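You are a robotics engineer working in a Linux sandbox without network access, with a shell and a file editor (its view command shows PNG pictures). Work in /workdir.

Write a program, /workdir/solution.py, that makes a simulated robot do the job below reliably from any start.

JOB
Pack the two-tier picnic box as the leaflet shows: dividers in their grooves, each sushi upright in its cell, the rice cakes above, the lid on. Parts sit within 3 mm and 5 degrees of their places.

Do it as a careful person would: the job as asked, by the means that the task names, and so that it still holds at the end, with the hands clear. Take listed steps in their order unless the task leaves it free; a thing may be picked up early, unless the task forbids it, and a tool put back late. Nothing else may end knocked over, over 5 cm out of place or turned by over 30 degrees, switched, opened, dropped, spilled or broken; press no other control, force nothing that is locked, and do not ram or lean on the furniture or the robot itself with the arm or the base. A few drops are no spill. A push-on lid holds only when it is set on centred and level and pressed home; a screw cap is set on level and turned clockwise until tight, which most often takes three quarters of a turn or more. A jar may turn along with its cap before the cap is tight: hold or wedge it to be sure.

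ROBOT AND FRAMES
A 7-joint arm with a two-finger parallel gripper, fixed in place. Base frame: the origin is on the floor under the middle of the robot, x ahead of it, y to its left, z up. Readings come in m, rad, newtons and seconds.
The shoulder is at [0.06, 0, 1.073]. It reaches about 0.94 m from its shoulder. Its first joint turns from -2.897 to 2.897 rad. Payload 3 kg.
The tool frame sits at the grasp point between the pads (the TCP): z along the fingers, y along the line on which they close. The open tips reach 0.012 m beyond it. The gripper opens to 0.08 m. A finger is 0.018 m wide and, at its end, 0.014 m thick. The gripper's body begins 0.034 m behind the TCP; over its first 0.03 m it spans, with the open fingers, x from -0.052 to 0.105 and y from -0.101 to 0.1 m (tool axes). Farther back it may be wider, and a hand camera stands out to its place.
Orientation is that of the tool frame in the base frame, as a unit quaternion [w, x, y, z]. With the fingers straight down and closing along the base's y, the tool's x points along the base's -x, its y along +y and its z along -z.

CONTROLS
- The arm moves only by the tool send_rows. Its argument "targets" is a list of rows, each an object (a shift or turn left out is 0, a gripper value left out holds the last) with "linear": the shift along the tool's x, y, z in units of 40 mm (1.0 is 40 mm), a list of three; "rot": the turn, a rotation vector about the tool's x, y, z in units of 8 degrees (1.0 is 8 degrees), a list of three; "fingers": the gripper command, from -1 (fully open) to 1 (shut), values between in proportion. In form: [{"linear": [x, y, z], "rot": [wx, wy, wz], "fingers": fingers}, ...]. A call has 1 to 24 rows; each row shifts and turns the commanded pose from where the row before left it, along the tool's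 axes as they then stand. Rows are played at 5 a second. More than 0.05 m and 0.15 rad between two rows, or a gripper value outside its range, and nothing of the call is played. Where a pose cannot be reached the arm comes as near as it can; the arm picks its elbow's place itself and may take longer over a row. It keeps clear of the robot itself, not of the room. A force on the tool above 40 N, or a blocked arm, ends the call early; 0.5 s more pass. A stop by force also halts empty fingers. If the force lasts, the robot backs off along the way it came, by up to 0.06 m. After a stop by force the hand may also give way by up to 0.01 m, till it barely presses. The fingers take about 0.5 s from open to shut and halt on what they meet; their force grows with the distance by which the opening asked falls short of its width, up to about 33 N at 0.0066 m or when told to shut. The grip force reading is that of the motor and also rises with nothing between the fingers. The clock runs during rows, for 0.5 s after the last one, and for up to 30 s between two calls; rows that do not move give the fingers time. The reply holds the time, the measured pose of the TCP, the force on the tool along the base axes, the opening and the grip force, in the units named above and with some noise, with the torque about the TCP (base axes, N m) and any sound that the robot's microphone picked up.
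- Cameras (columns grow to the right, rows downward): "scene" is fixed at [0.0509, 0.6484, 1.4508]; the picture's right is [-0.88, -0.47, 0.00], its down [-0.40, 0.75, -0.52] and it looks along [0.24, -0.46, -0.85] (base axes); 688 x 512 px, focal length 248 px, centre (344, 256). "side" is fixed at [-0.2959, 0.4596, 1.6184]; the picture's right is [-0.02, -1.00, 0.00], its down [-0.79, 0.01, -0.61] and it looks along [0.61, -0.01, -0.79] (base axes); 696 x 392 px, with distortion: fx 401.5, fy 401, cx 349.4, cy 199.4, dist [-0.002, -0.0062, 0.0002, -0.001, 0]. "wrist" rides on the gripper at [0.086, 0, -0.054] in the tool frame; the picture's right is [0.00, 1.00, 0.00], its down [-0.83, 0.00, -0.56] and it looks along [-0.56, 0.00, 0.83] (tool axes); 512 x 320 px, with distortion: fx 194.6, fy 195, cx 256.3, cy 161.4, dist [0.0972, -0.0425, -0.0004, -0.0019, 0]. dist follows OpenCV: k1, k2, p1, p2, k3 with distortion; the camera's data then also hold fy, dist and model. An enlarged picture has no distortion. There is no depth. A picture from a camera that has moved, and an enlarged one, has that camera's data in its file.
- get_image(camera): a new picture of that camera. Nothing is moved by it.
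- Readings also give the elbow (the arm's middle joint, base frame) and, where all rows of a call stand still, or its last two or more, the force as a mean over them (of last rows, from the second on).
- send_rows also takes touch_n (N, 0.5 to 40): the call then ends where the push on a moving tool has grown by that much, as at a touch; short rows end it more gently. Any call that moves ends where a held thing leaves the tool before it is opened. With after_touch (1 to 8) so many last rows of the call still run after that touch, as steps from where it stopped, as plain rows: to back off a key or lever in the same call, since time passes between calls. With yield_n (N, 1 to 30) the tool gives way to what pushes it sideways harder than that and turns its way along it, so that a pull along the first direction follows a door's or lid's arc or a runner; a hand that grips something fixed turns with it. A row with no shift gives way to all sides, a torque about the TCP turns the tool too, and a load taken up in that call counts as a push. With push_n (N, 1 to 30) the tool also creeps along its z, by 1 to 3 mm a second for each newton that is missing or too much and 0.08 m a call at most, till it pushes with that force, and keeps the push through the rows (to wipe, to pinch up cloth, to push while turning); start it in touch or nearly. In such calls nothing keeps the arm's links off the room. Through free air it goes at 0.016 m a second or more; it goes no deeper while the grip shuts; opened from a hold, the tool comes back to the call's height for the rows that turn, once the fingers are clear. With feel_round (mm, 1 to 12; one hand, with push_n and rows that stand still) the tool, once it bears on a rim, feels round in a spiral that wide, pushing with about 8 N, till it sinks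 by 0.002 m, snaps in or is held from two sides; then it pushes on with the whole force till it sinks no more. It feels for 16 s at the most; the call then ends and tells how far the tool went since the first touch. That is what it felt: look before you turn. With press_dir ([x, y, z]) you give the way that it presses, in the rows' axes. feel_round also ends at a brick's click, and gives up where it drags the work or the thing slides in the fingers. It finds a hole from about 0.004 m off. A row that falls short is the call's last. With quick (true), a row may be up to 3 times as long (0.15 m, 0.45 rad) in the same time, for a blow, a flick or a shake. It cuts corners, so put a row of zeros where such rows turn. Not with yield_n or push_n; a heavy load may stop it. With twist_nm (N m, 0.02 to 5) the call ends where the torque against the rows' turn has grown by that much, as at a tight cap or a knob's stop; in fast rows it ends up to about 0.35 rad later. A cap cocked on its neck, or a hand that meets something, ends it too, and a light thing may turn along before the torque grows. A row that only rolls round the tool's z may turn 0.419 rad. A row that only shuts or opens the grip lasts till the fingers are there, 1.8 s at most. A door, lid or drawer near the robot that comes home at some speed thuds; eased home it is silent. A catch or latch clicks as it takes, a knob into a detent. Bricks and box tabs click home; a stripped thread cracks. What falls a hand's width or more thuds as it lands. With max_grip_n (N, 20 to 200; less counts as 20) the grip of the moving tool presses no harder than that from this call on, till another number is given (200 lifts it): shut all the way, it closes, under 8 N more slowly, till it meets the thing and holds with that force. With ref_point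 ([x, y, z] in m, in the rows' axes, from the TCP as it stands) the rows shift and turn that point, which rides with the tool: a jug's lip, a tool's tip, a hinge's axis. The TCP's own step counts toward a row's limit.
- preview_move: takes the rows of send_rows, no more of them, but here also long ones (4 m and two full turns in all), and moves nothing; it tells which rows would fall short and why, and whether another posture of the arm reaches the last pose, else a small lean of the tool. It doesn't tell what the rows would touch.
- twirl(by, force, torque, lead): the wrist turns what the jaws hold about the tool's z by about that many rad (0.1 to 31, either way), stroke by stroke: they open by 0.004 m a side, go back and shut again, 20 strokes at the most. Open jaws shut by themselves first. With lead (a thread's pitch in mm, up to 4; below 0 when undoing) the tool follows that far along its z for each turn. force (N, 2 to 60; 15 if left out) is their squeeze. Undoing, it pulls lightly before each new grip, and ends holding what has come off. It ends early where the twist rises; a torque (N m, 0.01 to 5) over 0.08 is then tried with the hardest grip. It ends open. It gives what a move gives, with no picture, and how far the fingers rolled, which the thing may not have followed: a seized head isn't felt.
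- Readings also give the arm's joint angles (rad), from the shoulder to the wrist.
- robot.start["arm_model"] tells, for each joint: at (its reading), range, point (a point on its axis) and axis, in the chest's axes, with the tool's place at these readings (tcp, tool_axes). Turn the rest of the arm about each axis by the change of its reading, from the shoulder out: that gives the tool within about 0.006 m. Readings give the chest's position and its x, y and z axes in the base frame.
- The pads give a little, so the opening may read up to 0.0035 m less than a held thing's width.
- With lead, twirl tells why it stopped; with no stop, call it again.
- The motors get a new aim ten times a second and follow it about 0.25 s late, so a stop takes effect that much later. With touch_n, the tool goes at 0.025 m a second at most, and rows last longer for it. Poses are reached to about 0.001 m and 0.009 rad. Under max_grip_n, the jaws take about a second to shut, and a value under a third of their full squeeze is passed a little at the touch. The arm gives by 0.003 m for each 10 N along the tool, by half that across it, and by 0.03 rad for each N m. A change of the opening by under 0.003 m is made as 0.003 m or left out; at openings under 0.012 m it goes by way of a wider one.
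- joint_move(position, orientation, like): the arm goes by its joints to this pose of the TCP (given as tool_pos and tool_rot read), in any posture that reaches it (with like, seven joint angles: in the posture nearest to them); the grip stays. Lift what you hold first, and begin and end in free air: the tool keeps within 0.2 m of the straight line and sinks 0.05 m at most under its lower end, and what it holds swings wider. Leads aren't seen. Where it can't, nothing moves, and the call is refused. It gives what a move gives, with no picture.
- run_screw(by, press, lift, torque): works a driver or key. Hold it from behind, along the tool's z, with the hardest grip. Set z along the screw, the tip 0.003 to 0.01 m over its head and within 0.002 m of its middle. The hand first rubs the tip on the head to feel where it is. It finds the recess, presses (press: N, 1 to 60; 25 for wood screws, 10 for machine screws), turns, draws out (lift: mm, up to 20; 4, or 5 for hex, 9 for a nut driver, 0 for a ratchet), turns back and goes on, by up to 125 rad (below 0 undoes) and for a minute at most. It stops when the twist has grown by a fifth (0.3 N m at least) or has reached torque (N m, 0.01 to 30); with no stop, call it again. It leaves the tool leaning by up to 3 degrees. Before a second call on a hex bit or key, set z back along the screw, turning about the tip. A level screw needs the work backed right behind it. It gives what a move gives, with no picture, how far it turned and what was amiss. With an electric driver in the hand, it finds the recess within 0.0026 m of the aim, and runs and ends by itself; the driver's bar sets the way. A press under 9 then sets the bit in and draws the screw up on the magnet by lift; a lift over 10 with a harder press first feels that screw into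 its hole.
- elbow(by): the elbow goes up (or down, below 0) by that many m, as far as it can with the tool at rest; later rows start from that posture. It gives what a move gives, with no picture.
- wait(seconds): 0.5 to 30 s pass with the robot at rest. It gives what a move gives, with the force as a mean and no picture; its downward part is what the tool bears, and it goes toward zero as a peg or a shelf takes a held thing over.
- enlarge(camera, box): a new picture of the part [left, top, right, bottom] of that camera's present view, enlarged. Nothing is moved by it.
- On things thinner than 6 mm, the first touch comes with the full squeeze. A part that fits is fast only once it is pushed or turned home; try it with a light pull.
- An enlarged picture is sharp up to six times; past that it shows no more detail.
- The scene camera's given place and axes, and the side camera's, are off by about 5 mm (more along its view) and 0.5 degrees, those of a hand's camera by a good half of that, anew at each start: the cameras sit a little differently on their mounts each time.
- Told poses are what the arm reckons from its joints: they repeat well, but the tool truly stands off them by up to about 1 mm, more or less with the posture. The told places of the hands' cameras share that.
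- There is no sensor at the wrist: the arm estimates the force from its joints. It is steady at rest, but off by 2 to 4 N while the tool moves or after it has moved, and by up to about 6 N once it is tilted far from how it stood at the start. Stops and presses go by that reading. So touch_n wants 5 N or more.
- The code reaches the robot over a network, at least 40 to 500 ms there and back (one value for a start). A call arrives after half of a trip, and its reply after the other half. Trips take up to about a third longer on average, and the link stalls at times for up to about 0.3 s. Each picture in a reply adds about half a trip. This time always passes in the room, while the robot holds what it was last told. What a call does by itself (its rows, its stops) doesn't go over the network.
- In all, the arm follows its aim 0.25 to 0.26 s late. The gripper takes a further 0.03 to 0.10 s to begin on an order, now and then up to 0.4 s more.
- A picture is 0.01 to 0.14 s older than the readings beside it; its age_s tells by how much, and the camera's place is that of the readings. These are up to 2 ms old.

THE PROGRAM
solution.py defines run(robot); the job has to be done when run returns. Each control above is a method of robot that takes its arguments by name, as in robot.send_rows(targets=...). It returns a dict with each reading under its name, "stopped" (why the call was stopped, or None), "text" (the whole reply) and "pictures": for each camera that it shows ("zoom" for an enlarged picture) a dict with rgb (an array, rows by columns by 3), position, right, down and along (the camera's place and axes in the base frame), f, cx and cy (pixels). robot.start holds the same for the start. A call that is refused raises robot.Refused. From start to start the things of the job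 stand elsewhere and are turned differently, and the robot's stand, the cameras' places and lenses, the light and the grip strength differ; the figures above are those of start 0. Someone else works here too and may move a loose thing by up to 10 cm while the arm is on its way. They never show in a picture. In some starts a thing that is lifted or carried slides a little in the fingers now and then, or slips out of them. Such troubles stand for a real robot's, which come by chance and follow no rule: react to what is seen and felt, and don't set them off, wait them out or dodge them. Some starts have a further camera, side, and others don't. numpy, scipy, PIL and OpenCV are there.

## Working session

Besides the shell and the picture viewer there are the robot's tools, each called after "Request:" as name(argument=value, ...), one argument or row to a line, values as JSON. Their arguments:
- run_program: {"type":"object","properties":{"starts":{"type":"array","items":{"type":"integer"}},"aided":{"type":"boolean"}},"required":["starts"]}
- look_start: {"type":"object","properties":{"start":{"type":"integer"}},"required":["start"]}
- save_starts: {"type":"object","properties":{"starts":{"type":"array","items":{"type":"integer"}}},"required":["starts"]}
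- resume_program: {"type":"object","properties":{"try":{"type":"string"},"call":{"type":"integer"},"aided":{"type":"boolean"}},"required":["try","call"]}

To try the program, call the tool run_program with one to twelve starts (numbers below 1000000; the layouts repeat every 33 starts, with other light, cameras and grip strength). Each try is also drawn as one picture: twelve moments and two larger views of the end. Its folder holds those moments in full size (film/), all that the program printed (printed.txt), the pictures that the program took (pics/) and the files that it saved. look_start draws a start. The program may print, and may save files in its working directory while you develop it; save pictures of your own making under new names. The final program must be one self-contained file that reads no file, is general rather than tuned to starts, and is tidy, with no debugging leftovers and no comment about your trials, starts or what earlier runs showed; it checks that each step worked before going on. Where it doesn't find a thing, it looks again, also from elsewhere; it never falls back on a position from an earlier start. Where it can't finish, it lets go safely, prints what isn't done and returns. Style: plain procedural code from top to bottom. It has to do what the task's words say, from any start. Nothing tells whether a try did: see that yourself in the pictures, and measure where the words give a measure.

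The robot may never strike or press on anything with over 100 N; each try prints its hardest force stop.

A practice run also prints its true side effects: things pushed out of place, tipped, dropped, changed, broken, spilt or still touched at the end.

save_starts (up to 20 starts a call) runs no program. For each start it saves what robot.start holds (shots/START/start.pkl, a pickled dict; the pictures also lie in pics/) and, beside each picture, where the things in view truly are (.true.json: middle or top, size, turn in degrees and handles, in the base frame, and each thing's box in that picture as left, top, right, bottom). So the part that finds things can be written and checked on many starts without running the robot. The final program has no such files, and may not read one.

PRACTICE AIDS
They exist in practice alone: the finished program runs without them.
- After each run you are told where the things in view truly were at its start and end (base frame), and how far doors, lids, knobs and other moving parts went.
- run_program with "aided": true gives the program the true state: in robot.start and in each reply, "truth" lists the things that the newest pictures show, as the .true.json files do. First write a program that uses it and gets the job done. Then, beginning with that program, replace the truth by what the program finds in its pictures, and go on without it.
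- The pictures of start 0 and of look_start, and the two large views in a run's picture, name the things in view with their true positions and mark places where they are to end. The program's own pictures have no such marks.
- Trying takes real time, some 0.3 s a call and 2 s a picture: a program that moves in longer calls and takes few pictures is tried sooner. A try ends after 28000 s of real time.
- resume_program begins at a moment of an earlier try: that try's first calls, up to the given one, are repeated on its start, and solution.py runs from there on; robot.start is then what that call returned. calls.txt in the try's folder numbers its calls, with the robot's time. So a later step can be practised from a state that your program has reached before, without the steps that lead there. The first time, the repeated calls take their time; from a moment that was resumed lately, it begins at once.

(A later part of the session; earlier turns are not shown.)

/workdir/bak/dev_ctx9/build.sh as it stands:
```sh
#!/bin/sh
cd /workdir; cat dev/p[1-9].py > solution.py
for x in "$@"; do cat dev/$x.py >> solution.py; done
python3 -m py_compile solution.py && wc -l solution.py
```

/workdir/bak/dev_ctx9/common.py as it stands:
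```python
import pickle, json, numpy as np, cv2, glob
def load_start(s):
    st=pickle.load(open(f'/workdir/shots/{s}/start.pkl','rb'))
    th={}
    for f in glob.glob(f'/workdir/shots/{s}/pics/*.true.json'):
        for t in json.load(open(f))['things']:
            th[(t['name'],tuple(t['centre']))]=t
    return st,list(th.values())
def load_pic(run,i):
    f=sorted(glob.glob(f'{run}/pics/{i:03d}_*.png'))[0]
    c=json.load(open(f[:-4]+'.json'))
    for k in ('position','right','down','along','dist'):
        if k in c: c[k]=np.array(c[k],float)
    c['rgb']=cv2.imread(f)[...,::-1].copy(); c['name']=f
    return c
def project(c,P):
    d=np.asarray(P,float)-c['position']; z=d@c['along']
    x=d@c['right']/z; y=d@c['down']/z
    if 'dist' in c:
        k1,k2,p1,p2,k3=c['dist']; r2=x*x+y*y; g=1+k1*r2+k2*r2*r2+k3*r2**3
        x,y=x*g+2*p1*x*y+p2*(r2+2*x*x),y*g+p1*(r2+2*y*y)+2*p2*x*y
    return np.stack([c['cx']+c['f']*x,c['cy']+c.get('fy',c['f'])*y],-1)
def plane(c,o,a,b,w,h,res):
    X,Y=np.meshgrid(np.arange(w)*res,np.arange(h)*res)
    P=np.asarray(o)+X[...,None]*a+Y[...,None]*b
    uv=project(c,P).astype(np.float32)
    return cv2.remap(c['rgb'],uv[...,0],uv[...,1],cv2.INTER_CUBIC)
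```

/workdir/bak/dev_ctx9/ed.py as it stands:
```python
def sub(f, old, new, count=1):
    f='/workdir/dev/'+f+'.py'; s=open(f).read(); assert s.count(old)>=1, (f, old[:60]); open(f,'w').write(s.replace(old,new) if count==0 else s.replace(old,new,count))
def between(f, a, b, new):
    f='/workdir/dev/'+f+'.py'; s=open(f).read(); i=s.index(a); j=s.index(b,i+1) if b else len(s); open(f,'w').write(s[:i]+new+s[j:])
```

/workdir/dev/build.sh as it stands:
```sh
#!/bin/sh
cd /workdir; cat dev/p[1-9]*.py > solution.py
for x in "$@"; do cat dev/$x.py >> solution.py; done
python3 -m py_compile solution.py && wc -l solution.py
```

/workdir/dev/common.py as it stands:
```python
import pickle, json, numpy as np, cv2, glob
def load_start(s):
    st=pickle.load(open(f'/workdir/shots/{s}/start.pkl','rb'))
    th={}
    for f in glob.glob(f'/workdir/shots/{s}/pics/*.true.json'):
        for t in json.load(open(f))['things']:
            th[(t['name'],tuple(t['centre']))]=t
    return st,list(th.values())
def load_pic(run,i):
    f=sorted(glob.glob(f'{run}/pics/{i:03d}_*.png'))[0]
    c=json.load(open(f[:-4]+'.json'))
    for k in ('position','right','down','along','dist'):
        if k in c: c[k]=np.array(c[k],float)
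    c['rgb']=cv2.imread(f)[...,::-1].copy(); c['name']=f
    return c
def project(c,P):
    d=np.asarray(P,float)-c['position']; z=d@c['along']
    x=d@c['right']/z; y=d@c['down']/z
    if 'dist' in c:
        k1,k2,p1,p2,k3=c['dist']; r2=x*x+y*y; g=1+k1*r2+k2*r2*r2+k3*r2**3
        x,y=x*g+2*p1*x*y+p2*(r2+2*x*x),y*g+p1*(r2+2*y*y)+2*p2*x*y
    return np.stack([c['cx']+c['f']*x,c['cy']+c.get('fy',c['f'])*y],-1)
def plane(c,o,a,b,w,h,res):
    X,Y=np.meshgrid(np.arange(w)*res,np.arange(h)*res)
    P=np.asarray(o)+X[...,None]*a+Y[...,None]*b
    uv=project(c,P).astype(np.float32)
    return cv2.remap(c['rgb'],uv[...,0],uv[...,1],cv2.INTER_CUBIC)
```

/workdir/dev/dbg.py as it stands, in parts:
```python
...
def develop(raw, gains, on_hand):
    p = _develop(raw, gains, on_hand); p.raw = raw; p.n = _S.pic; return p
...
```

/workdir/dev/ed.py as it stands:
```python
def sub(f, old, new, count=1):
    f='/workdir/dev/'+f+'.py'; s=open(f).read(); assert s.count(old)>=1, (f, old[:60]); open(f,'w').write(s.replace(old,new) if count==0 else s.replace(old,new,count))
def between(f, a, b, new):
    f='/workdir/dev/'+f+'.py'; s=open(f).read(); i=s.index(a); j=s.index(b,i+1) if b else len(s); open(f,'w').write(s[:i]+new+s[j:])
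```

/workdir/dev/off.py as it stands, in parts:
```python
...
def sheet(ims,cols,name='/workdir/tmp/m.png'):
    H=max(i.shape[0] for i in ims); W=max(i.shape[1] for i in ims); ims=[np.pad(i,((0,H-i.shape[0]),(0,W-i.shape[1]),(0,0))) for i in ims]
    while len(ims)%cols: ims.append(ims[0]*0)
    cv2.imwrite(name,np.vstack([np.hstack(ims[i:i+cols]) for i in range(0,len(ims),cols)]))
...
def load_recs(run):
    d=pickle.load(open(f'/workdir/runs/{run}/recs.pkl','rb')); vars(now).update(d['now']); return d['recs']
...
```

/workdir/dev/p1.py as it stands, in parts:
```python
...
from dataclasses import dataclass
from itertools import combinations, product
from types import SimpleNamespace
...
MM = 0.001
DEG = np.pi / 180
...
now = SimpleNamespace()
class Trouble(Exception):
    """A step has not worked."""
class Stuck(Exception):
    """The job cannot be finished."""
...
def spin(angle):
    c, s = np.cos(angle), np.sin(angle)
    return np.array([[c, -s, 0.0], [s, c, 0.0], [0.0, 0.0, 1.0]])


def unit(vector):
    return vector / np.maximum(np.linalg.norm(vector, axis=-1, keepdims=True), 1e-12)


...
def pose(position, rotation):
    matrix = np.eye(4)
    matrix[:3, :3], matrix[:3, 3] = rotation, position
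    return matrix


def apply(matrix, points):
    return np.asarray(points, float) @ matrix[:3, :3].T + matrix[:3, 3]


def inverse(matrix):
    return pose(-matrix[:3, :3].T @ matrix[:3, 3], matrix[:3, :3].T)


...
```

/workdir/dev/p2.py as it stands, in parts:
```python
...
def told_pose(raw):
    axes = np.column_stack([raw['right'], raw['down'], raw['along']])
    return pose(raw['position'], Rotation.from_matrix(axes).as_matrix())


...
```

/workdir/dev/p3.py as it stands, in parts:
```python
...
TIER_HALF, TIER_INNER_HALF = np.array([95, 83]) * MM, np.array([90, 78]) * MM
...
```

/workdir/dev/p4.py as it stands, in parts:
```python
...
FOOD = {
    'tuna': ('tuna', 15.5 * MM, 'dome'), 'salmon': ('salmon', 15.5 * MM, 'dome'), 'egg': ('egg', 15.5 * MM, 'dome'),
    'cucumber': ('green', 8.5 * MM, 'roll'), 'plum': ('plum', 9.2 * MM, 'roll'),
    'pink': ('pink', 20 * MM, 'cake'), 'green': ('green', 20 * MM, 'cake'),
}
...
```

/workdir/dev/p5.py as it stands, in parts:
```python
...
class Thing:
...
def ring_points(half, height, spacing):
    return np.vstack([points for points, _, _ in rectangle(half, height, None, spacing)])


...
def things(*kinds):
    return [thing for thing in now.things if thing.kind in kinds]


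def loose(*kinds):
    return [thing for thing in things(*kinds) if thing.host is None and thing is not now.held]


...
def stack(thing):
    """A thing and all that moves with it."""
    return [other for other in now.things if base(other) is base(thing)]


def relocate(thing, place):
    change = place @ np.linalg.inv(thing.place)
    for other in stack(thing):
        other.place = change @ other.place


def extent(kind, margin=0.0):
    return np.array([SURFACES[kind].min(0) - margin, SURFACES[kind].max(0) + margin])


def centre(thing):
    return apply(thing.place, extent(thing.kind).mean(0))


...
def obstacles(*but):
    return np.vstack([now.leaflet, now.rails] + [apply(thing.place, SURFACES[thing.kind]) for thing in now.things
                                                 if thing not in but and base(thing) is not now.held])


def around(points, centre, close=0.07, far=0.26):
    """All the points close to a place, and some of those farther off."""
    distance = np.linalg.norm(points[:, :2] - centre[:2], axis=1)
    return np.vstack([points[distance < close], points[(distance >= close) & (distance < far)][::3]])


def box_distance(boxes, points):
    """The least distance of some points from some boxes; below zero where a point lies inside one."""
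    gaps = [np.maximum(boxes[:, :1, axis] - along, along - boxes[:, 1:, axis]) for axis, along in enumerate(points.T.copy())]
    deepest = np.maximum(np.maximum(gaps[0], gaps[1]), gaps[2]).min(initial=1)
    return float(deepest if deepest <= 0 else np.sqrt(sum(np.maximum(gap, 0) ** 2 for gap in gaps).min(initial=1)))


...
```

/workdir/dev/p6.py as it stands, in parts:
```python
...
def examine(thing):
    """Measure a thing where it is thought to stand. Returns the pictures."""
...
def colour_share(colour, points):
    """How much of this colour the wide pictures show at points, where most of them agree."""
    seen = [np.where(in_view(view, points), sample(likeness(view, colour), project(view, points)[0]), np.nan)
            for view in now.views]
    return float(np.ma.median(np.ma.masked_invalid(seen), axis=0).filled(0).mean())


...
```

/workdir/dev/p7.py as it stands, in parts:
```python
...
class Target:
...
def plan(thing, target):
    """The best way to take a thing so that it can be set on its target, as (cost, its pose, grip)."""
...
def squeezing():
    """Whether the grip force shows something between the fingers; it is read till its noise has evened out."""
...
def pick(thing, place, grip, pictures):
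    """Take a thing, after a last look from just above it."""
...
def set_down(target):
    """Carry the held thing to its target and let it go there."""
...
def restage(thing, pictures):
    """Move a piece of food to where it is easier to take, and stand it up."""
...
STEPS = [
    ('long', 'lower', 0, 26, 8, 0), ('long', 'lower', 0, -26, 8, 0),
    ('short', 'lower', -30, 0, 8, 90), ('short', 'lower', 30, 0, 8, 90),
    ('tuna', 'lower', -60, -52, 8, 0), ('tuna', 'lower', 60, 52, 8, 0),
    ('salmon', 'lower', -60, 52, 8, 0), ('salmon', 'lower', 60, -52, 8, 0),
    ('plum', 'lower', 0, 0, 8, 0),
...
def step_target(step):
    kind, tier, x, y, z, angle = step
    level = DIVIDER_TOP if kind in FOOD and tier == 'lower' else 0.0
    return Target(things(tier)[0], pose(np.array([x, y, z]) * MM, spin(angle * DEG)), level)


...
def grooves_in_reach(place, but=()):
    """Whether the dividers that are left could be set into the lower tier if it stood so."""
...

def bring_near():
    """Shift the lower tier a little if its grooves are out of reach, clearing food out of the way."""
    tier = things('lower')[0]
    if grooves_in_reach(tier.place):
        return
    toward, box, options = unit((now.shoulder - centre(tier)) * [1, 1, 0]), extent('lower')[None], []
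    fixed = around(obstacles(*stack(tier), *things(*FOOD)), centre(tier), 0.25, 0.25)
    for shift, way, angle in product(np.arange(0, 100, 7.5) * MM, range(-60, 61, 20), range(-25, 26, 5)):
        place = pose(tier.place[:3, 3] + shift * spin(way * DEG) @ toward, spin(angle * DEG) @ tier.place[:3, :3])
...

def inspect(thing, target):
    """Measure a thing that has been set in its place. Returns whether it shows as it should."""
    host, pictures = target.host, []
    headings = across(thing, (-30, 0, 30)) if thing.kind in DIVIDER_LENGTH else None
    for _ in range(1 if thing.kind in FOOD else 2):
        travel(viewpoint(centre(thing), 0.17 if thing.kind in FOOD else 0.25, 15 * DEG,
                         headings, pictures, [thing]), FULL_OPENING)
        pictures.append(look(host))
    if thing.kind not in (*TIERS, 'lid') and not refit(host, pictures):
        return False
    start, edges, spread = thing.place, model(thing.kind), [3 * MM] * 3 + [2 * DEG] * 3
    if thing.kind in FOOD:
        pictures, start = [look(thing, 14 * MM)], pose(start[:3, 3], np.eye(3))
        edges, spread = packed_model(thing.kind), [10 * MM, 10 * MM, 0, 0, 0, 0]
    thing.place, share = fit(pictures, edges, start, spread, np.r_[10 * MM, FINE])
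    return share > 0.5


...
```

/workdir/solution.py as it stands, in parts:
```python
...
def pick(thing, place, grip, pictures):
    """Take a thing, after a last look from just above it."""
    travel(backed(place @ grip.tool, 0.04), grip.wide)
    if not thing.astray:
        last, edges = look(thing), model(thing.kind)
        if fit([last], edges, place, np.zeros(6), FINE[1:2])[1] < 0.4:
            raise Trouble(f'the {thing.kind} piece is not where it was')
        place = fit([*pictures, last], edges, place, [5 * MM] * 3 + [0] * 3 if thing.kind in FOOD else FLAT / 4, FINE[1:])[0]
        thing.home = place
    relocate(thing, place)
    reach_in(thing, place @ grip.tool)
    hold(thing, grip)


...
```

```bash
cd /workdir; python3 - <<'E'
import sys; sys.path.insert(0,'dev')
from off import *
R=load_recs('039_start84')
for t in R[-1]['truth']: print(t['name'],np.array(t['centre'])*1000,t['yaw'])
import glob
fs=sorted(glob.glob('runs/039_start84/pics/*wrist.png'))
sheet([cv2.imread(f) for f in fs[1:7]],3)
E
```

```text
lower tier [693. 408. 767.] -54.0
upper tier [853. 219. 765.] -56.0
picnic box lid [519. 568. 754.] -120.0
long notched divider [569. 286. 756.] -45.0
long notched divider [549. 266. 756.] -45.0
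short notched divider [529. 246. 756.] -45.0
short notched divider [509. 226. 756.] -45.0
plain divider [489. 206. 756.] -45.0
salmon sushi [196. 492. 758.] 137.0
salmon sushi [330. 344. 754.] 141.0
tuna sushi [330. 464. 764.] 39.0
tuna sushi [409. 316. 764.] 80.0
egg sushi [227. 424. 754.] 161.0
egg sushi [598. 314. 756.] 60.0
cucumber roll [448. 370. 763.] -58.0
cucumber roll [332. 694. 753.] -93.0
```

View /workdir/tmp/m.png

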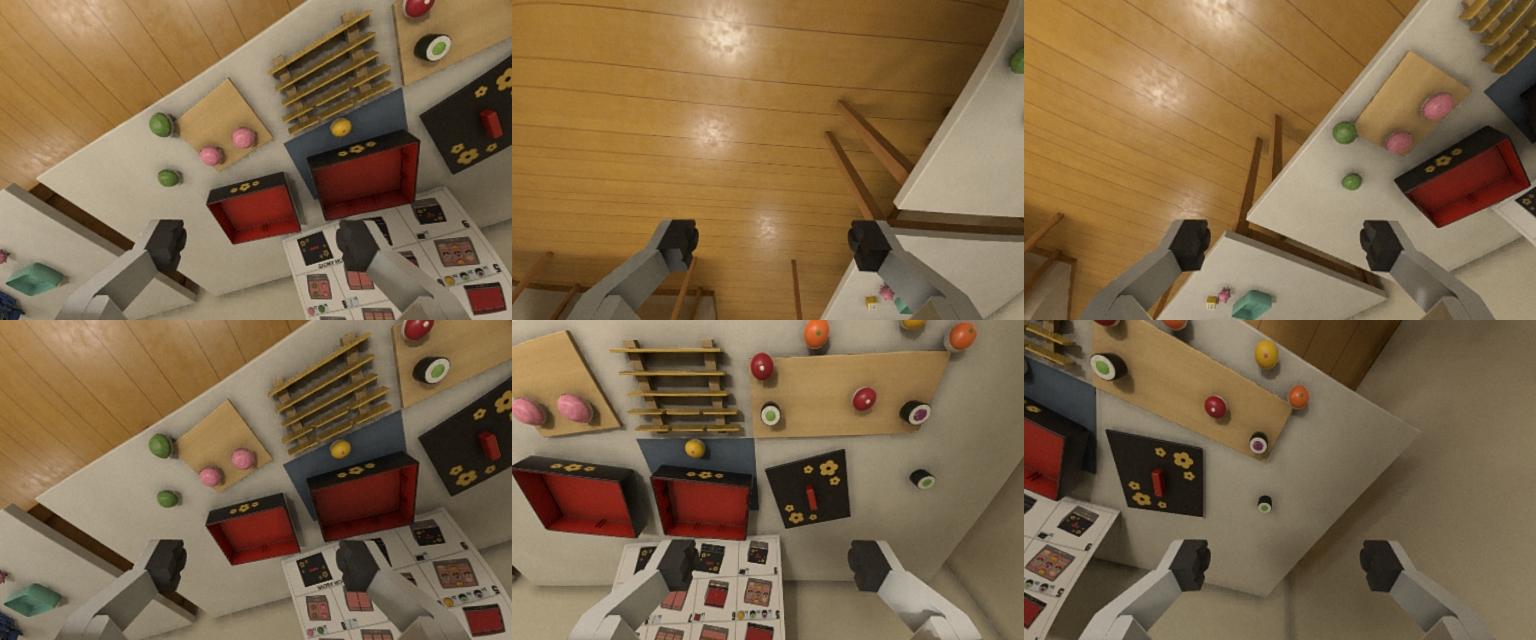

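```bash
cd /workdir; cat > tmp/t50.py <<'E'
import sys,re,glob,json; sys.path.insert(0,'dev')
from off import *
def world(run):
    R=load_recs(run); now.held=None; now.things=[]; now.packed={}
    L=open(f'runs/{run}/log.txt').read().split('survey ->')[1].split('pack ==')[0]
    for k,p,y in re.findall(r'\n\s+(\w+) \[(.*?)\] y(\S+)',L):
        now.things.append(Thing(k,pose(np.array(p.split(),float)*MM,spin(float(y)*DEG))))
    now.tool=R[-1]['pics'][0]['tool']; return R
if __name__=='__main__':
    R=world('039_start84'); print(now.shoulder)
    tier=things('lower')[0]
    toward, box, options = unit((now.shoulder - centre(tier)) * [1, 1, 0]), extent('lower')[None], []
    fixed = around(obstacles(*stack(tier), *things(*FOOD)), centre(tier), 0.25, 0.25)
    print([round(plan(loose(s[0])[0], step_target(s))[0],1) for s in STEPS[:4]])
    for shift, way, angle in product(np.arange(15, 100, 7.5) * MM, range(-60, 61, 20), range(-25, 26, 5)):
        place = pose(tier.place[:3, 3] + shift * spin(way * DEG) @ toward, spin(angle * DEG) @ tier.place[:3, :3])
        food = [thing for thing in loose(*FOOD) if box_distance(box, apply(inverse(place), [centre(thing)])) < 28 * MM]
        d=box_distance(box, apply(inverse(place), fixed))
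        if d>3*MM:
            old,known=tier.place,now.things; now.things=[t for t in known if t not in food]; relocate(tier,place)
            c=[plan(loose(s[0])[0], step_target(s))[0] for s in STEPS[:4]]; now.things=known; relocate(tier,old)
            if max(c)<99: print(shift*1e3,way,angle,len(food),round(d*1e3,1),np.round(c,1),flush=True)
E
timeout 500 python3 tmp/t50.py | head -70
```

```text
[0.06   0.     1.0731]
[inf, inf, np.float64(0.1), np.float64(0.1)]
15.0 -60 -25 1 9.7 [0.1 0.1 0.2 0.2]
15.0 -60 -20 1 8.8 [0.2 0.1 0.2 0.2]
15.0 -40 -25 1 10.9 [0.1 0.1 0.2 0.2]
15.0 -40 -20 1 9.9 [0.1 0.1 0.2 0.2]
15.0 -20 -25 1 13.7 [0.1 0.1 0.2 0.2]
15.0 -20 -20 1 12.7 [0.1 0.1 0.2 0.2]
15.0 0 -25 1 17.8 [0.1 0.1 0.2 0.2]
15.0 0 -20 1 16.9 [0.1 0.1 0.2 0.2]
15.0 20 -25 1 22.8 [0.1 0.1 0.2 0.2]
15.0 20 -20 1 21.8 [0.1 0.1 0.2 0.2]
15.0 40 -25 1 23.2 [0.1 0.1 0.2 0.2]
22.5 -40 -25 1 3.9 [0.1 0.1 0.2 0.2]
22.5 -40 -20 1 3.1 [0.1 0.1 0.2 0.2]
22.5 -20 -25 1 8.2 [0.1 0.1 0.2 0.2]
22.5 -20 -20 1 7.2 [0.1 0.1 0.2 0.2]
22.5 -20 -15 1 7.2 [0.1 0.1 0.2 0.2]
22.5 -20 -10 1 8.2 [0.1 0.1 0.2 0.2]
22.5 0 -25 1 14.4 [0.1 0.1 0.2 0.2]
22.5 0 -20 1 13.4 [0.1 0.1 0.2 0.2]
22.5 0 -15 1 13.4 [0.1 0.1 0.2 0.2]
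22.5 0 -10 1 14.4 [0.1 0.1 0.2 0.2]
22.5 20 -25 1 17.2 [0.1 0.1 0.2 0.2]
22.5 20 -20 1 17.7 [0.1 0.1 0.2 0.2]
22.5 20 -15 1 20.9 [0.1 0.1 0.2 0.2]
22.5 20 -10 1 21.9 [0.1 0.1 0.2 0.2]
22.5 20 25 1 22.6 [0.2 0.2 0.1 0.1]
22.5 40 -25 1 16.9 [0.1 0.1 0.2 0.2]
22.5 40 -20 1 20.1 [0.1 0.1 0.2 0.2]
22.5 40 25 1 15.8 [0.2 0.2 0.1 0.1]
30.0 -20 -5 1 6.3 [0.1 0.1 0.2 0.1]
30.0 -20 0 1 12.9 [0.1 0.1 0.1 0.1]
30.0 0 -25 1 10.9 [0.2 0.2 0.2 0.2]
30.0 0 -20 1 10.0 [0.1 0.1 0.2 0.2]
30.0 0 -15 1 10.0 [0.1 0.1 0.2 0.2]
30.0 0 -10 1 11.0 [0.1 0.1 0.2 0.2]
30.0 0 -5 1 16.6 [0.1 0.1 0.2 0.1]
30.0 0 0 1 23.1 [0.1 0.1 0.1 0.1]
30.0 0 5 1 28.7 [0.2 0.2 0.1 0.1]
30.0 0 10 1 33.4 [0.2 0.2 0.1 0.1]
30.0 0 15 1 37.0 [0.2 0.2 0.1 0.1]
30.0 0 20 1 31.3 [0.2 0.2 0.1 0.1]
30.0 0 25 1 23.5 [0.2 0.2 0.1 0.1]
30.0 20 -25 1 11.0 [0.1 0.1 0.2 0.2]
30.0 20 -20 1 10.4 [0.1 0.1 0.2 0.2]
30.0 20 -15 1 14.6 [0.1 0.1 0.2 0.2]
30.0 20 -10 1 20.1 [0.1 0.1 0.2 0.2]
30.0 20 -5 1 26.8 [0.1 0.1 0.2 0.1]
30.0 20 0 1 33.4 [0.1 0.1 0.1 0.1]
30.0 20 5 1 39.1 [0.2 0.2 0.1 0.1]
30.0 20 10 1 38.7 [0.2 0.2 0.1 0.1]
30.0 20 15 1 33.2 [0.2 0.2 0.1 0.1]
30.0 20 20 1 26.8 [0.2 0.2 0.1 0.1]
30.0 20 25 1 20.5 [0.2 0.2 0.1 0.1]
30.0 40 -25 1 10.2 [0.1 0.1 0.2 0.2]
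30.0 40 -20 1 13.6 [0.1 0.1 0.2 0.2]
30.0 40 -15 1 18.2 [0.1 0.1 0.2 0.2]
30.0 40 -10 1 26.1 [0.1 0.1 0.2 0.2]
30.0 40 10 1 28.7 [0.2 0.2 0.1 0.1]
30.0 40 15 1 23.0 [0.2 0.2 0.1 0.1]
30.0 40 20 1 16.5 [0.2 0.2 0.1 0.1]
30.0 40 25 1 11.1 [0.2 0.2 0.1 0.1]
30.0 60 20 1 7.4 [0.2 0.2 0.1 0.1]
30.0 60 25 1 4.2 [0.2 0.2 0.1 0.1]
37.5 -20 -5 1 3.9 [0.1 0.1 0.2 0.1]
37.5 -20 0 1 9.9 [0.1 0.1 0.1 0.1]
37.5 -20 5 1 15.2 [0.2 0.2 0.1 0.1]
37.5 -20 10 1 19.7 [0.2 0.2 0.1 0.1]
37.5 -20 15 1 23.2 [0.2 0.2 0.1 0.1]Traceback (most recent call last):
  File "/workdir/tmp/t50.py", line 22, in <module>
    if max(c)<99: print(shift*1e3,way,angle,len(food),round(d*1e3,1),np.round(c,1),flush=True)
                  ~~~~~^^^^^^^^^^^^^^^^^^^^^^^^^^^^^^^^^^^^^^^^^^^^^^^^^^^^^^^^^^^^^^^^^^^^^^^
BrokenPipeError: [Errno 32] Broken pipe
Exception ignored on flushing sys.stdout:
BrokenPipeError: [Errno 32] Broken pipe
```

```bash
cd /workdir; python3 - <<'E'
import sys; sys.path.insert(0,'dev')
from ed import *
between('p7','def bring_near','def inspect','''def nearer_places(tier):
    """Places at which the lower tier's grooves are in reach, the easiest first, as (cost, pose, food in the way)."""
    toward, box, options = unit((now.shoulder - centre(tier)) * [1, 1, 0]), extent('lower')[None], []
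    fixed = around(obstacles(*stack(tier), *things(*FOOD)), centre(tier), 0.25, 0.25)
    for shift, way, angle in product(np.arange(0, 100, 7.5) * MM, range(-60, 61, 20), range(-25, 26, 5)):
        place = pose(tier.place[:3, 3] + shift * spin(way * DEG) @ toward, spin(angle * DEG) @ tier.place[:3, :3])
        food = [thing for thing in loose(*FOOD) if box_distance(box, apply(inverse(place), [centre(thing)])) < 28 * MM]
        cost = abs(shift - 0.03) / 0.045 + abs(way) / 200 + abs(angle) / 60 + len(food) + 5 * (shift > 0.046)
        options.append((cost, place, food))
    for cost, place, food in sorted(options, key=lambda option: option[0]):
        if box_distance(box, apply(inverse(place), fixed)) > 9 * MM and all(
                grooves_in_reach(pose(place[:3, 3] - spare * toward, place[:3, :3]), food) for spare in (6 * MM, 0)):
            ring = apply(place, ring_points(TIER_HALF + 5 * MM, 8 * MM, 4 * MM))
            for thing in food:
                ring = ring[np.linalg.norm(ring - centre(thing), axis=1) > 0.03]
            yield cost + 60 * max(0, colour_share('wood', ring) - 0.02), place, food


def bring_near():
    """Shift the lower tier a little if its grooves are out of reach, clearing food out of the way."""
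    tier = things('lower')[0]
    if grooves_in_reach(tier.place):
        return
    _, place, food = min(islice(nearer_places(tier), 50), key=lambda option: option[0], default=(0, None, []))
    if place is None:
        raise Stuck('the lower tier cannot be brought within reach')
    for thing in food:
        restage(thing, examine(thing))
        if thing.astray:
            raise Trouble(f'the {thing.kind} piece is in the way')
    pictures = examine(tier)
    target = Target(None, pose([*place[:2, 3], tier.place[2, 3]], place[:3, :3]))
    _, start, grip = plan(tier, target)
    if grip is None:
        raise Trouble('the lower tier cannot be taken')
    pick(tier, start, grip, pictures)
    set_down(target)
    examine(tier)


''')
sub('p1','import combinations, product','import combinations, islice, product')
E
cat > tmp/t51.py <<'E'
import sys; sys.path.insert(0,'tmp')
from t50 import *
from PIL import Image
for run in sys.argv[1:]:
    R=world(run); now.correction=R[-1]['correction']; now.gains=R[-1]['gains']; now.views=[]
    for f in sorted(glob.glob(f'runs/{run}/pics/*wrist.png'))[2:7]:
        raw=json.load(open(f[:-3]+'json')); raw['rgb']=np.array(Image.open(f).convert('RGB'))
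        now.tool=told_pose(raw)@inverse(now.mount); now.opening=.08; now.views.append(develop(raw,now.gains,True))
    tier=things('lower')[0]; t0=time.time()
    for c,p,f in sorted(islice(nearer_places(tier),50),key=lambda o:o[0])[:6]: print(round(c,2),ps(inverse(tier.place)@p),[t.kind for t in f])
    print(time.time()-t0)
E
python3 tmp/t51.py 039_start84 039_start80 039_start85
```

```text
1.0 [ -1.9 -29.9   0. ] yaw -0.0 tilt 0.0 ['egg']
1.08 [ -1.9 -29.9   0. ] yaw -5.0 tilt 0.0 ['egg']
1.08 [ -1.9 -29.9   0. ] yaw 5.0 tilt 0.0 ['egg']
1.1 [-12.  -27.5   0. ] yaw -0.0 tilt 0.0 ['egg']
1.1 [  8.5 -28.8   0. ] yaw -0.0 tilt 0.0 ['egg']
1.17 [ -1.9 -29.9   0. ] yaw -10.0 tilt 0.0 ['egg']
3.7413508892059326
0.0 [  5.4 -29.5   0. ] yaw -0.0 tilt 0.0 []
0.08 [  5.4 -29.5   0. ] yaw 5.0 tilt 0.0 []
0.1 [ -5.  -29.6   0. ] yaw -0.0 tilt 0.0 []
0.1 [ 15.2 -25.9   0. ] yaw -0.0 tilt 0.0 []
0.17 [  4.1 -22.1   0. ] yaw -0.0 tilt 0.0 []
0.17 [  5.4 -29.5   0. ] yaw 10.0 tilt 0.0 []
1.7702467441558838
0.1 [-11.7 -27.6   0. ] yaw 0.0 tilt 0.0 []
0.1 [  8.8 -28.7   0. ] yaw 0.0 tilt 0.0 []
0.18 [-11.7 -27.6   0. ] yaw 5.0 tilt 0.0 []
0.18 [  8.8 -28.7   0. ] yaw -5.0 tilt 0.0 []
0.2 [-20.4 -22.    0. ] yaw 0.0 tilt 0.0 []
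0.23 [-11.7 -27.6   0. ] yaw -5.0 tilt 0.0 []
1.9666833877563477
```

```bash
cd /workdir; sed -n 208,240p runs/039_start66/log.txt | cut -c1-200; echo; sed -n 106,135p runs/039_start76/log.txt | cut -c1-200; echo; sed -n 84,96p runs/039_start80/log.txt | cut -c1-200
```

```text
[ 577.7 c356 p107]    fit refit lower share 0.99 d[-0.   0.9 -0. ] r[ 0.  -0.   0.2] ERR[ 2.1 -0.5 -0.6] tilt0 dyaw0.2
[ 577.7 c357 p108]    fit inspect cucumber share 0.81 d[-0.1 -0.3 -0. ] r[-0.  0.  0.] ERR[ 1.7 -0.3  0.2] tilt0
[ 577.7 c357 p108]   inspect -> [ 0.1 -1.3 -0. ] y44.8 t0.0 share 0.81 (0.1s)
[ 577.7 c357 p108]  pack ==================== ('cucumber', 'lower', 60, 0, 8, 0)
[ 589.7 c363 p111]    fit_food -> cucumber 0.98 [239.  817.1 738.6] y-0.0 t0.0 ERR[ 1.   0.1 -0.6] tilt0 (0.1s)
[ 589.7 c363 p111]   plan -> 4.2 lean 18 at [ 2.5  0.  27.6] worldlean 18 (0.2s)
[ 592.7 c365 p112]    fit pick cucumber share 1.00 d[-0.  0. -0.] r[-0. -0. -0.] ERR[ 1.   0.1 -0.6] tilt0
[ 592.7 c365 p112]    fit pick cucumber share 0.94 d[-0.   0.  -0.1] r[-0. -0.  0.] ERR[ 1.   0.1 -0.6] tilt0
[ 599.5 c370 p112]     STOP send_rows 1 {} stopped in row 1: the held thing left the tool; the commanded pose is now the measured one F [2.5 1.3 2.4]
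[ 604.5 c374 p112]    close_softly -> 31.6 0.3 (0.0s)
[ 606.3 c376 p113]    fit check_grip cucumber share 0.00 d[1.  0.  1.3] r[-0.   0.8  0. ] ERR[ 1.7  1.  36. ] tilt0
[ 606.3 c376 p113]    drop_held cucumber
[ 606.3 c376 p113]     drop_held TROUBLE the cucumber piece is not in the fingers
[ 606.3 c376 p113]    pick TROUBLE the cucumber piece is not in the fingers
[ 606.3 c376 p113]   pack TROUBLE the cucumber piece is not in the fingers
[ 606.3 c376 p113]  advance TROUBLE the cucumber piece is not in the fingers
[ 621.3 c383 p116]   locate -> cucumber 0.23 [236.8 817.1 739.9] y-103.3 t5.5 ERR[0.  0.7 0.7] tilt0 (1.1s)
[ 631.4 c387 p118]   fit_food -> cucumber 0.85 [239.4 816.5 738.5] y0.0 t0.0 ERR[ 1.4  0.5 -0.7] tilt0 (0.8s)
[ 631.4 c387 p118]  seek -> cucumber t0 table z11 (2.2s)
[ 631.4 c387 p118]  landed -> False (0.0s)
[ 631.4 c387 p118]  pack ==================== ('cucumber', 'lower', 60, 0, 8, 0)
[ 642.7 c394 p121]    fit_food -> cucumber 0.83 [238.2 818.3 739. ] y1.0 t4.6 ERR[ 0.8  1.5 -0.2] tilt0 (0.8s)
[ 642.7 c394 p121]   plan -> 4.1 lean 18 at [-2.5  0.  27.6] worldlean 20 (0.2s)
[ 646.4 c396 p122]    fit pick cucumber share 0.72 d[ 0. -0.  0.] r[-0.  0. -0.] ERR[ 0.8  1.5 -0.2] tilt0
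[ 646.4 c396 p122]    fit pick cucumber share 0.69 d[0.  0.  0.2] r[-0. -0. -0.] ERR[ 0.8  1.5 -0. ] tilt0
[ 664.1 c409 p122]    close_softly -> 31.0 0.6 (0.0s)
[ 665.8 c411 p123]    fit check_grip cucumber share 0.73 d[-0.5 -0.3 -5.5] r[ 0.  -0.1  0. ] ERR[ 0.9  0.5 -0.1] tilt2
[ 665.8 c411 p123]   pick -> opening 31.0 squeeze 0.3 (0.1s)
[ 673.0 c414 p124]     fit unmoved lower share 1.00 d[ 0.1 -0.4  0. ] r[ 0.  -0.  -0.4] ERR[ 1.9 -0.9 -0.6] tilt0 dyaw-0.1
[ 673.0 c414 p124]    unmoved -> True (0.0s)
[ 673.0 c415 p125]    fit check_grip cucumber share 0.86 d[ 0.1 -0.1 -0.4] r[-0.   1.2 -0. ] ERR[ 1.3 -0.2 -0. ] tilt3
[ 679.8 c419 p125]    let_go cucumber rel lower [60.6 -0.  15.6] y28.1 t0.3 F[1.1 0.5 1. ] open 31.0 sq 0.1
[ 686.7 c424 p126]    fit refit lower share 1.00 d[-0.5 -1.3 -0. ] r[ 0.   0.  -0.1] ERR[ 0.9 -1.1 -0.6] tilt0 dyaw0.1

[ 296.0 c163 p54]    let_go short rel lower [30.6  0.   7.9] y89.9 t0.1 F[-0.1  1.4  3.7] open 3.2 sq 26.5
[ 310.5 c170 p56]    fit refit lower share 1.00 d[ 0.7 -0.5 -0. ] r[-0.  0.  0.] ERR[ 0.2 -1.2  0.1] tilt0 dyaw0.3
[ 310.5 c170 p56]    fit inspect short share 0.81 d[-0.4 -0.3  0.6] r[-0.5  0.   0. ] ERR[ 0.6 -1.4  0.5] tilt0 dyaw0.3
[ 310.5 c170 p56]   inspect -> [-0.4 -0.3  0.6] y0.0 t0.5 share 0.81 (0.1s)
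[ 310.5 c170 p56]  pack ==================== ('tuna', 'lower', -60, -52, 8, 0)
[ 323.7 c177 p59]    fit_food -> tuna 0.95 [327.9 279.7 740.2] y-0.0 t0.0 ERR[ 0.9 -1.3  0.3] tilt0 (0.1s)
[ 323.7 c177 p59]   plan -> 5.5 lean 6 at [-4.8  0.  21.5] worldlean 6 (1.5s)
[ 327.6 c179 p60]    fit pick tuna share 0.96 d[-0. -0. -0.] r[ 0. -0. -0.] ERR[ 0.9 -1.3  0.3] tilt0
[ 327.6 c179 p60]    fit pick tuna share 0.90 d[-0.1 -0.1 -0.2] r[ 0.  0. -0.] ERR[ 1.  -1.3  0.1] tilt0
[ 340.2 c189 p60]    close_softly -> 32.9 2.3 (0.0s)
[ 342.5 c191 p61]    fit check_grip tuna share 0.00 d[0. 0. 0.] r[0. 0. 0.] ERR[ 0.9 -0.6 31.3] tilt0
[ 342.5 c191 p61]    drop_held tuna
[ 342.5 c191 p61]     drop_held TROUBLE the tuna piece is not in the fingers
[ 342.5 c191 p61]    pick TROUBLE the tuna piece is not in the fingers
[ 342.5 c191 p61]   pack TROUBLE the tuna piece is not in the fingers
[ 342.5 c191 p61]  advance TROUBLE the tuna piece is not in the fingers
[ 347.5 c194 p62]    POSTURE elbow [-0.  -0.3  0.9  2.7  0.4  0.6 -2.1] [ 0.2 -0.2  0.7  2.8  0.3  0.6 -2. ]
[ 356.1 c198 p63]    POSTURE elbow [-0.3 -0.4  1.2  2.7  0.6  0.7  0.9] [-0.  -0.3  0.9  2.7  0.4  0.6  1. ]
[ 359.9 c200 p64]   locate -> tuna 0.55 [324.8 270.8 742.8] y-106.4 t23.2 ERR[-0.1 -3.1  1.8] tilt0 (0.9s)
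[ 368.8 c204 p66]   fit_food -> tuna 0.92 [328.2 277.8 740.2] y-0.0 t0.0 ERR[ 1.2 -1.2  0.3] tilt0 (0.1s)
[ 368.8 c204 p66]  seek -> tuna t0 table z12 (1.3s)
[ 368.8 c204 p66]  landed -> False (0.0s)
[ 368.8 c204 p66]  pack ==================== ('tuna', 'lower', -60, -52, 8, 0)
[ 370.4 c205 p66]     POSTURE elbow [-0.2  0.1  0.9  2.8 -0.2  0.3 -2.7] [-0.2  0.1  0.9  2.8 -0.2  0.3 -2.7]
[ 373.3 c208 p67]     POSTURE elbow [-0.1  0.1  0.9  2.8 -0.3  0.3 -2.7] [-0.1  0.1  0.9  2.8 -0.3  0.3 -2.7]
[ 376.1 c211 p68]     POSTURE elbow [-0.1  0.1  0.9  2.7 -0.3  0.3 -2.7] [-0.1  0.1  0.9  2.7 -0.3  0.3 -2.7]
[ 382.9 c214 p69]    fit_food -> tuna 0.92 [328.2 277.7 740. ] y0.0 t0.0 ERR[ 1.2 -1.3  0.1] tilt0 (0.1s)
[ 382.9 c214 p69]   plan -> 5.5 lean 6 at [ 4.8  0.  21.5] worldlean 6 (1.5s)
[ 386.2 c216 p70]    fit pick tuna share 1.00 d[ 0. -0.  0.] r[-0.  0.  0.] ERR[ 1.2 -1.3  0.1] tilt0
[ 386.2 c216 p70]    fit pick tuna share 0.87 d[ 0.2  0.  -0. ] r[-0.  0. -0.] ERR[ 1.4 -1.2  0.1] tilt0

[ 225.7 c116 p42]   plan -> 0.2 lean 0 at [ 8.5  0.  24. ] worldlean 0 (0.0s)
[ 225.7 c116 p42]   plan -> 0.2 lean 0 at [ 8.5  0.  24. ] worldlean 0 (0.0s)
[ 229.7 c118 p43]    fit examine short share 0.85 d[0.1 0.  0. ] r[-0.  0.  0.] ERR[-0.7  0.1 -1.9] tilt0 dyaw-0.4
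[ 229.7 c118 p43]   plan -> 0.2 lean 0 at [ 8.5  0.  24. ] worldlean 0 (0.0s)
[ 234.9 c120 p44]    fit pick short share 0.33 d[-0.  0. -0.] r[-0. -0.  0.] ERR[-0.7  0.1 -1.9] tilt0 dyaw-0.4
[ 234.9 c120 p44]    pick TROUBLE the short piece is not where it was
[ 234.9 c120 p44]   pack TROUBLE the short piece is not where it was
[ 234.9 c120 p44]  advance TROUBLE the short piece is not where it was
[ 234.9 c120 p44]  pack ==================== ('short', 'lower', -30, 0, 8, 90)
[ 234.9 c120 p44]   plan -> 0.1 lean 0 at [ 8.5  0.  24. ] worldlean 0 (0.0s)
[ 234.9 c120 p44]   plan -> 0.1 lean 0 at [ 8.5  0.  24. ] worldlean 0 (0.0s)
[ 240.1 c122 p45]    fit examine short share 0.87 d[0.1 0.3 0. ] r[-0.  0.  0.] ERR[-0.9 -0.  -1.9] tilt0 dyaw-0.4
[ 240.1 c122 p45]   plan -> 0.2 lean 0 at [ 8.5  0.  24. ] worldlean 0 (0.0s)
```

```bash
cd /workdir; python3 - <<'E'
import sys; sys.path.insert(0,'dev')
from ed import *
sub('p7',"FINE[1:2])[1] < 0.4:","FINE[1:2])[1] < 0.3:")
E
dev/build.sh dbg; python3 -m pyflakes solution.py 2>&1 | head; nproc
```

```text
2419 solution.py
python3.13: No module named pyflakes
2
```

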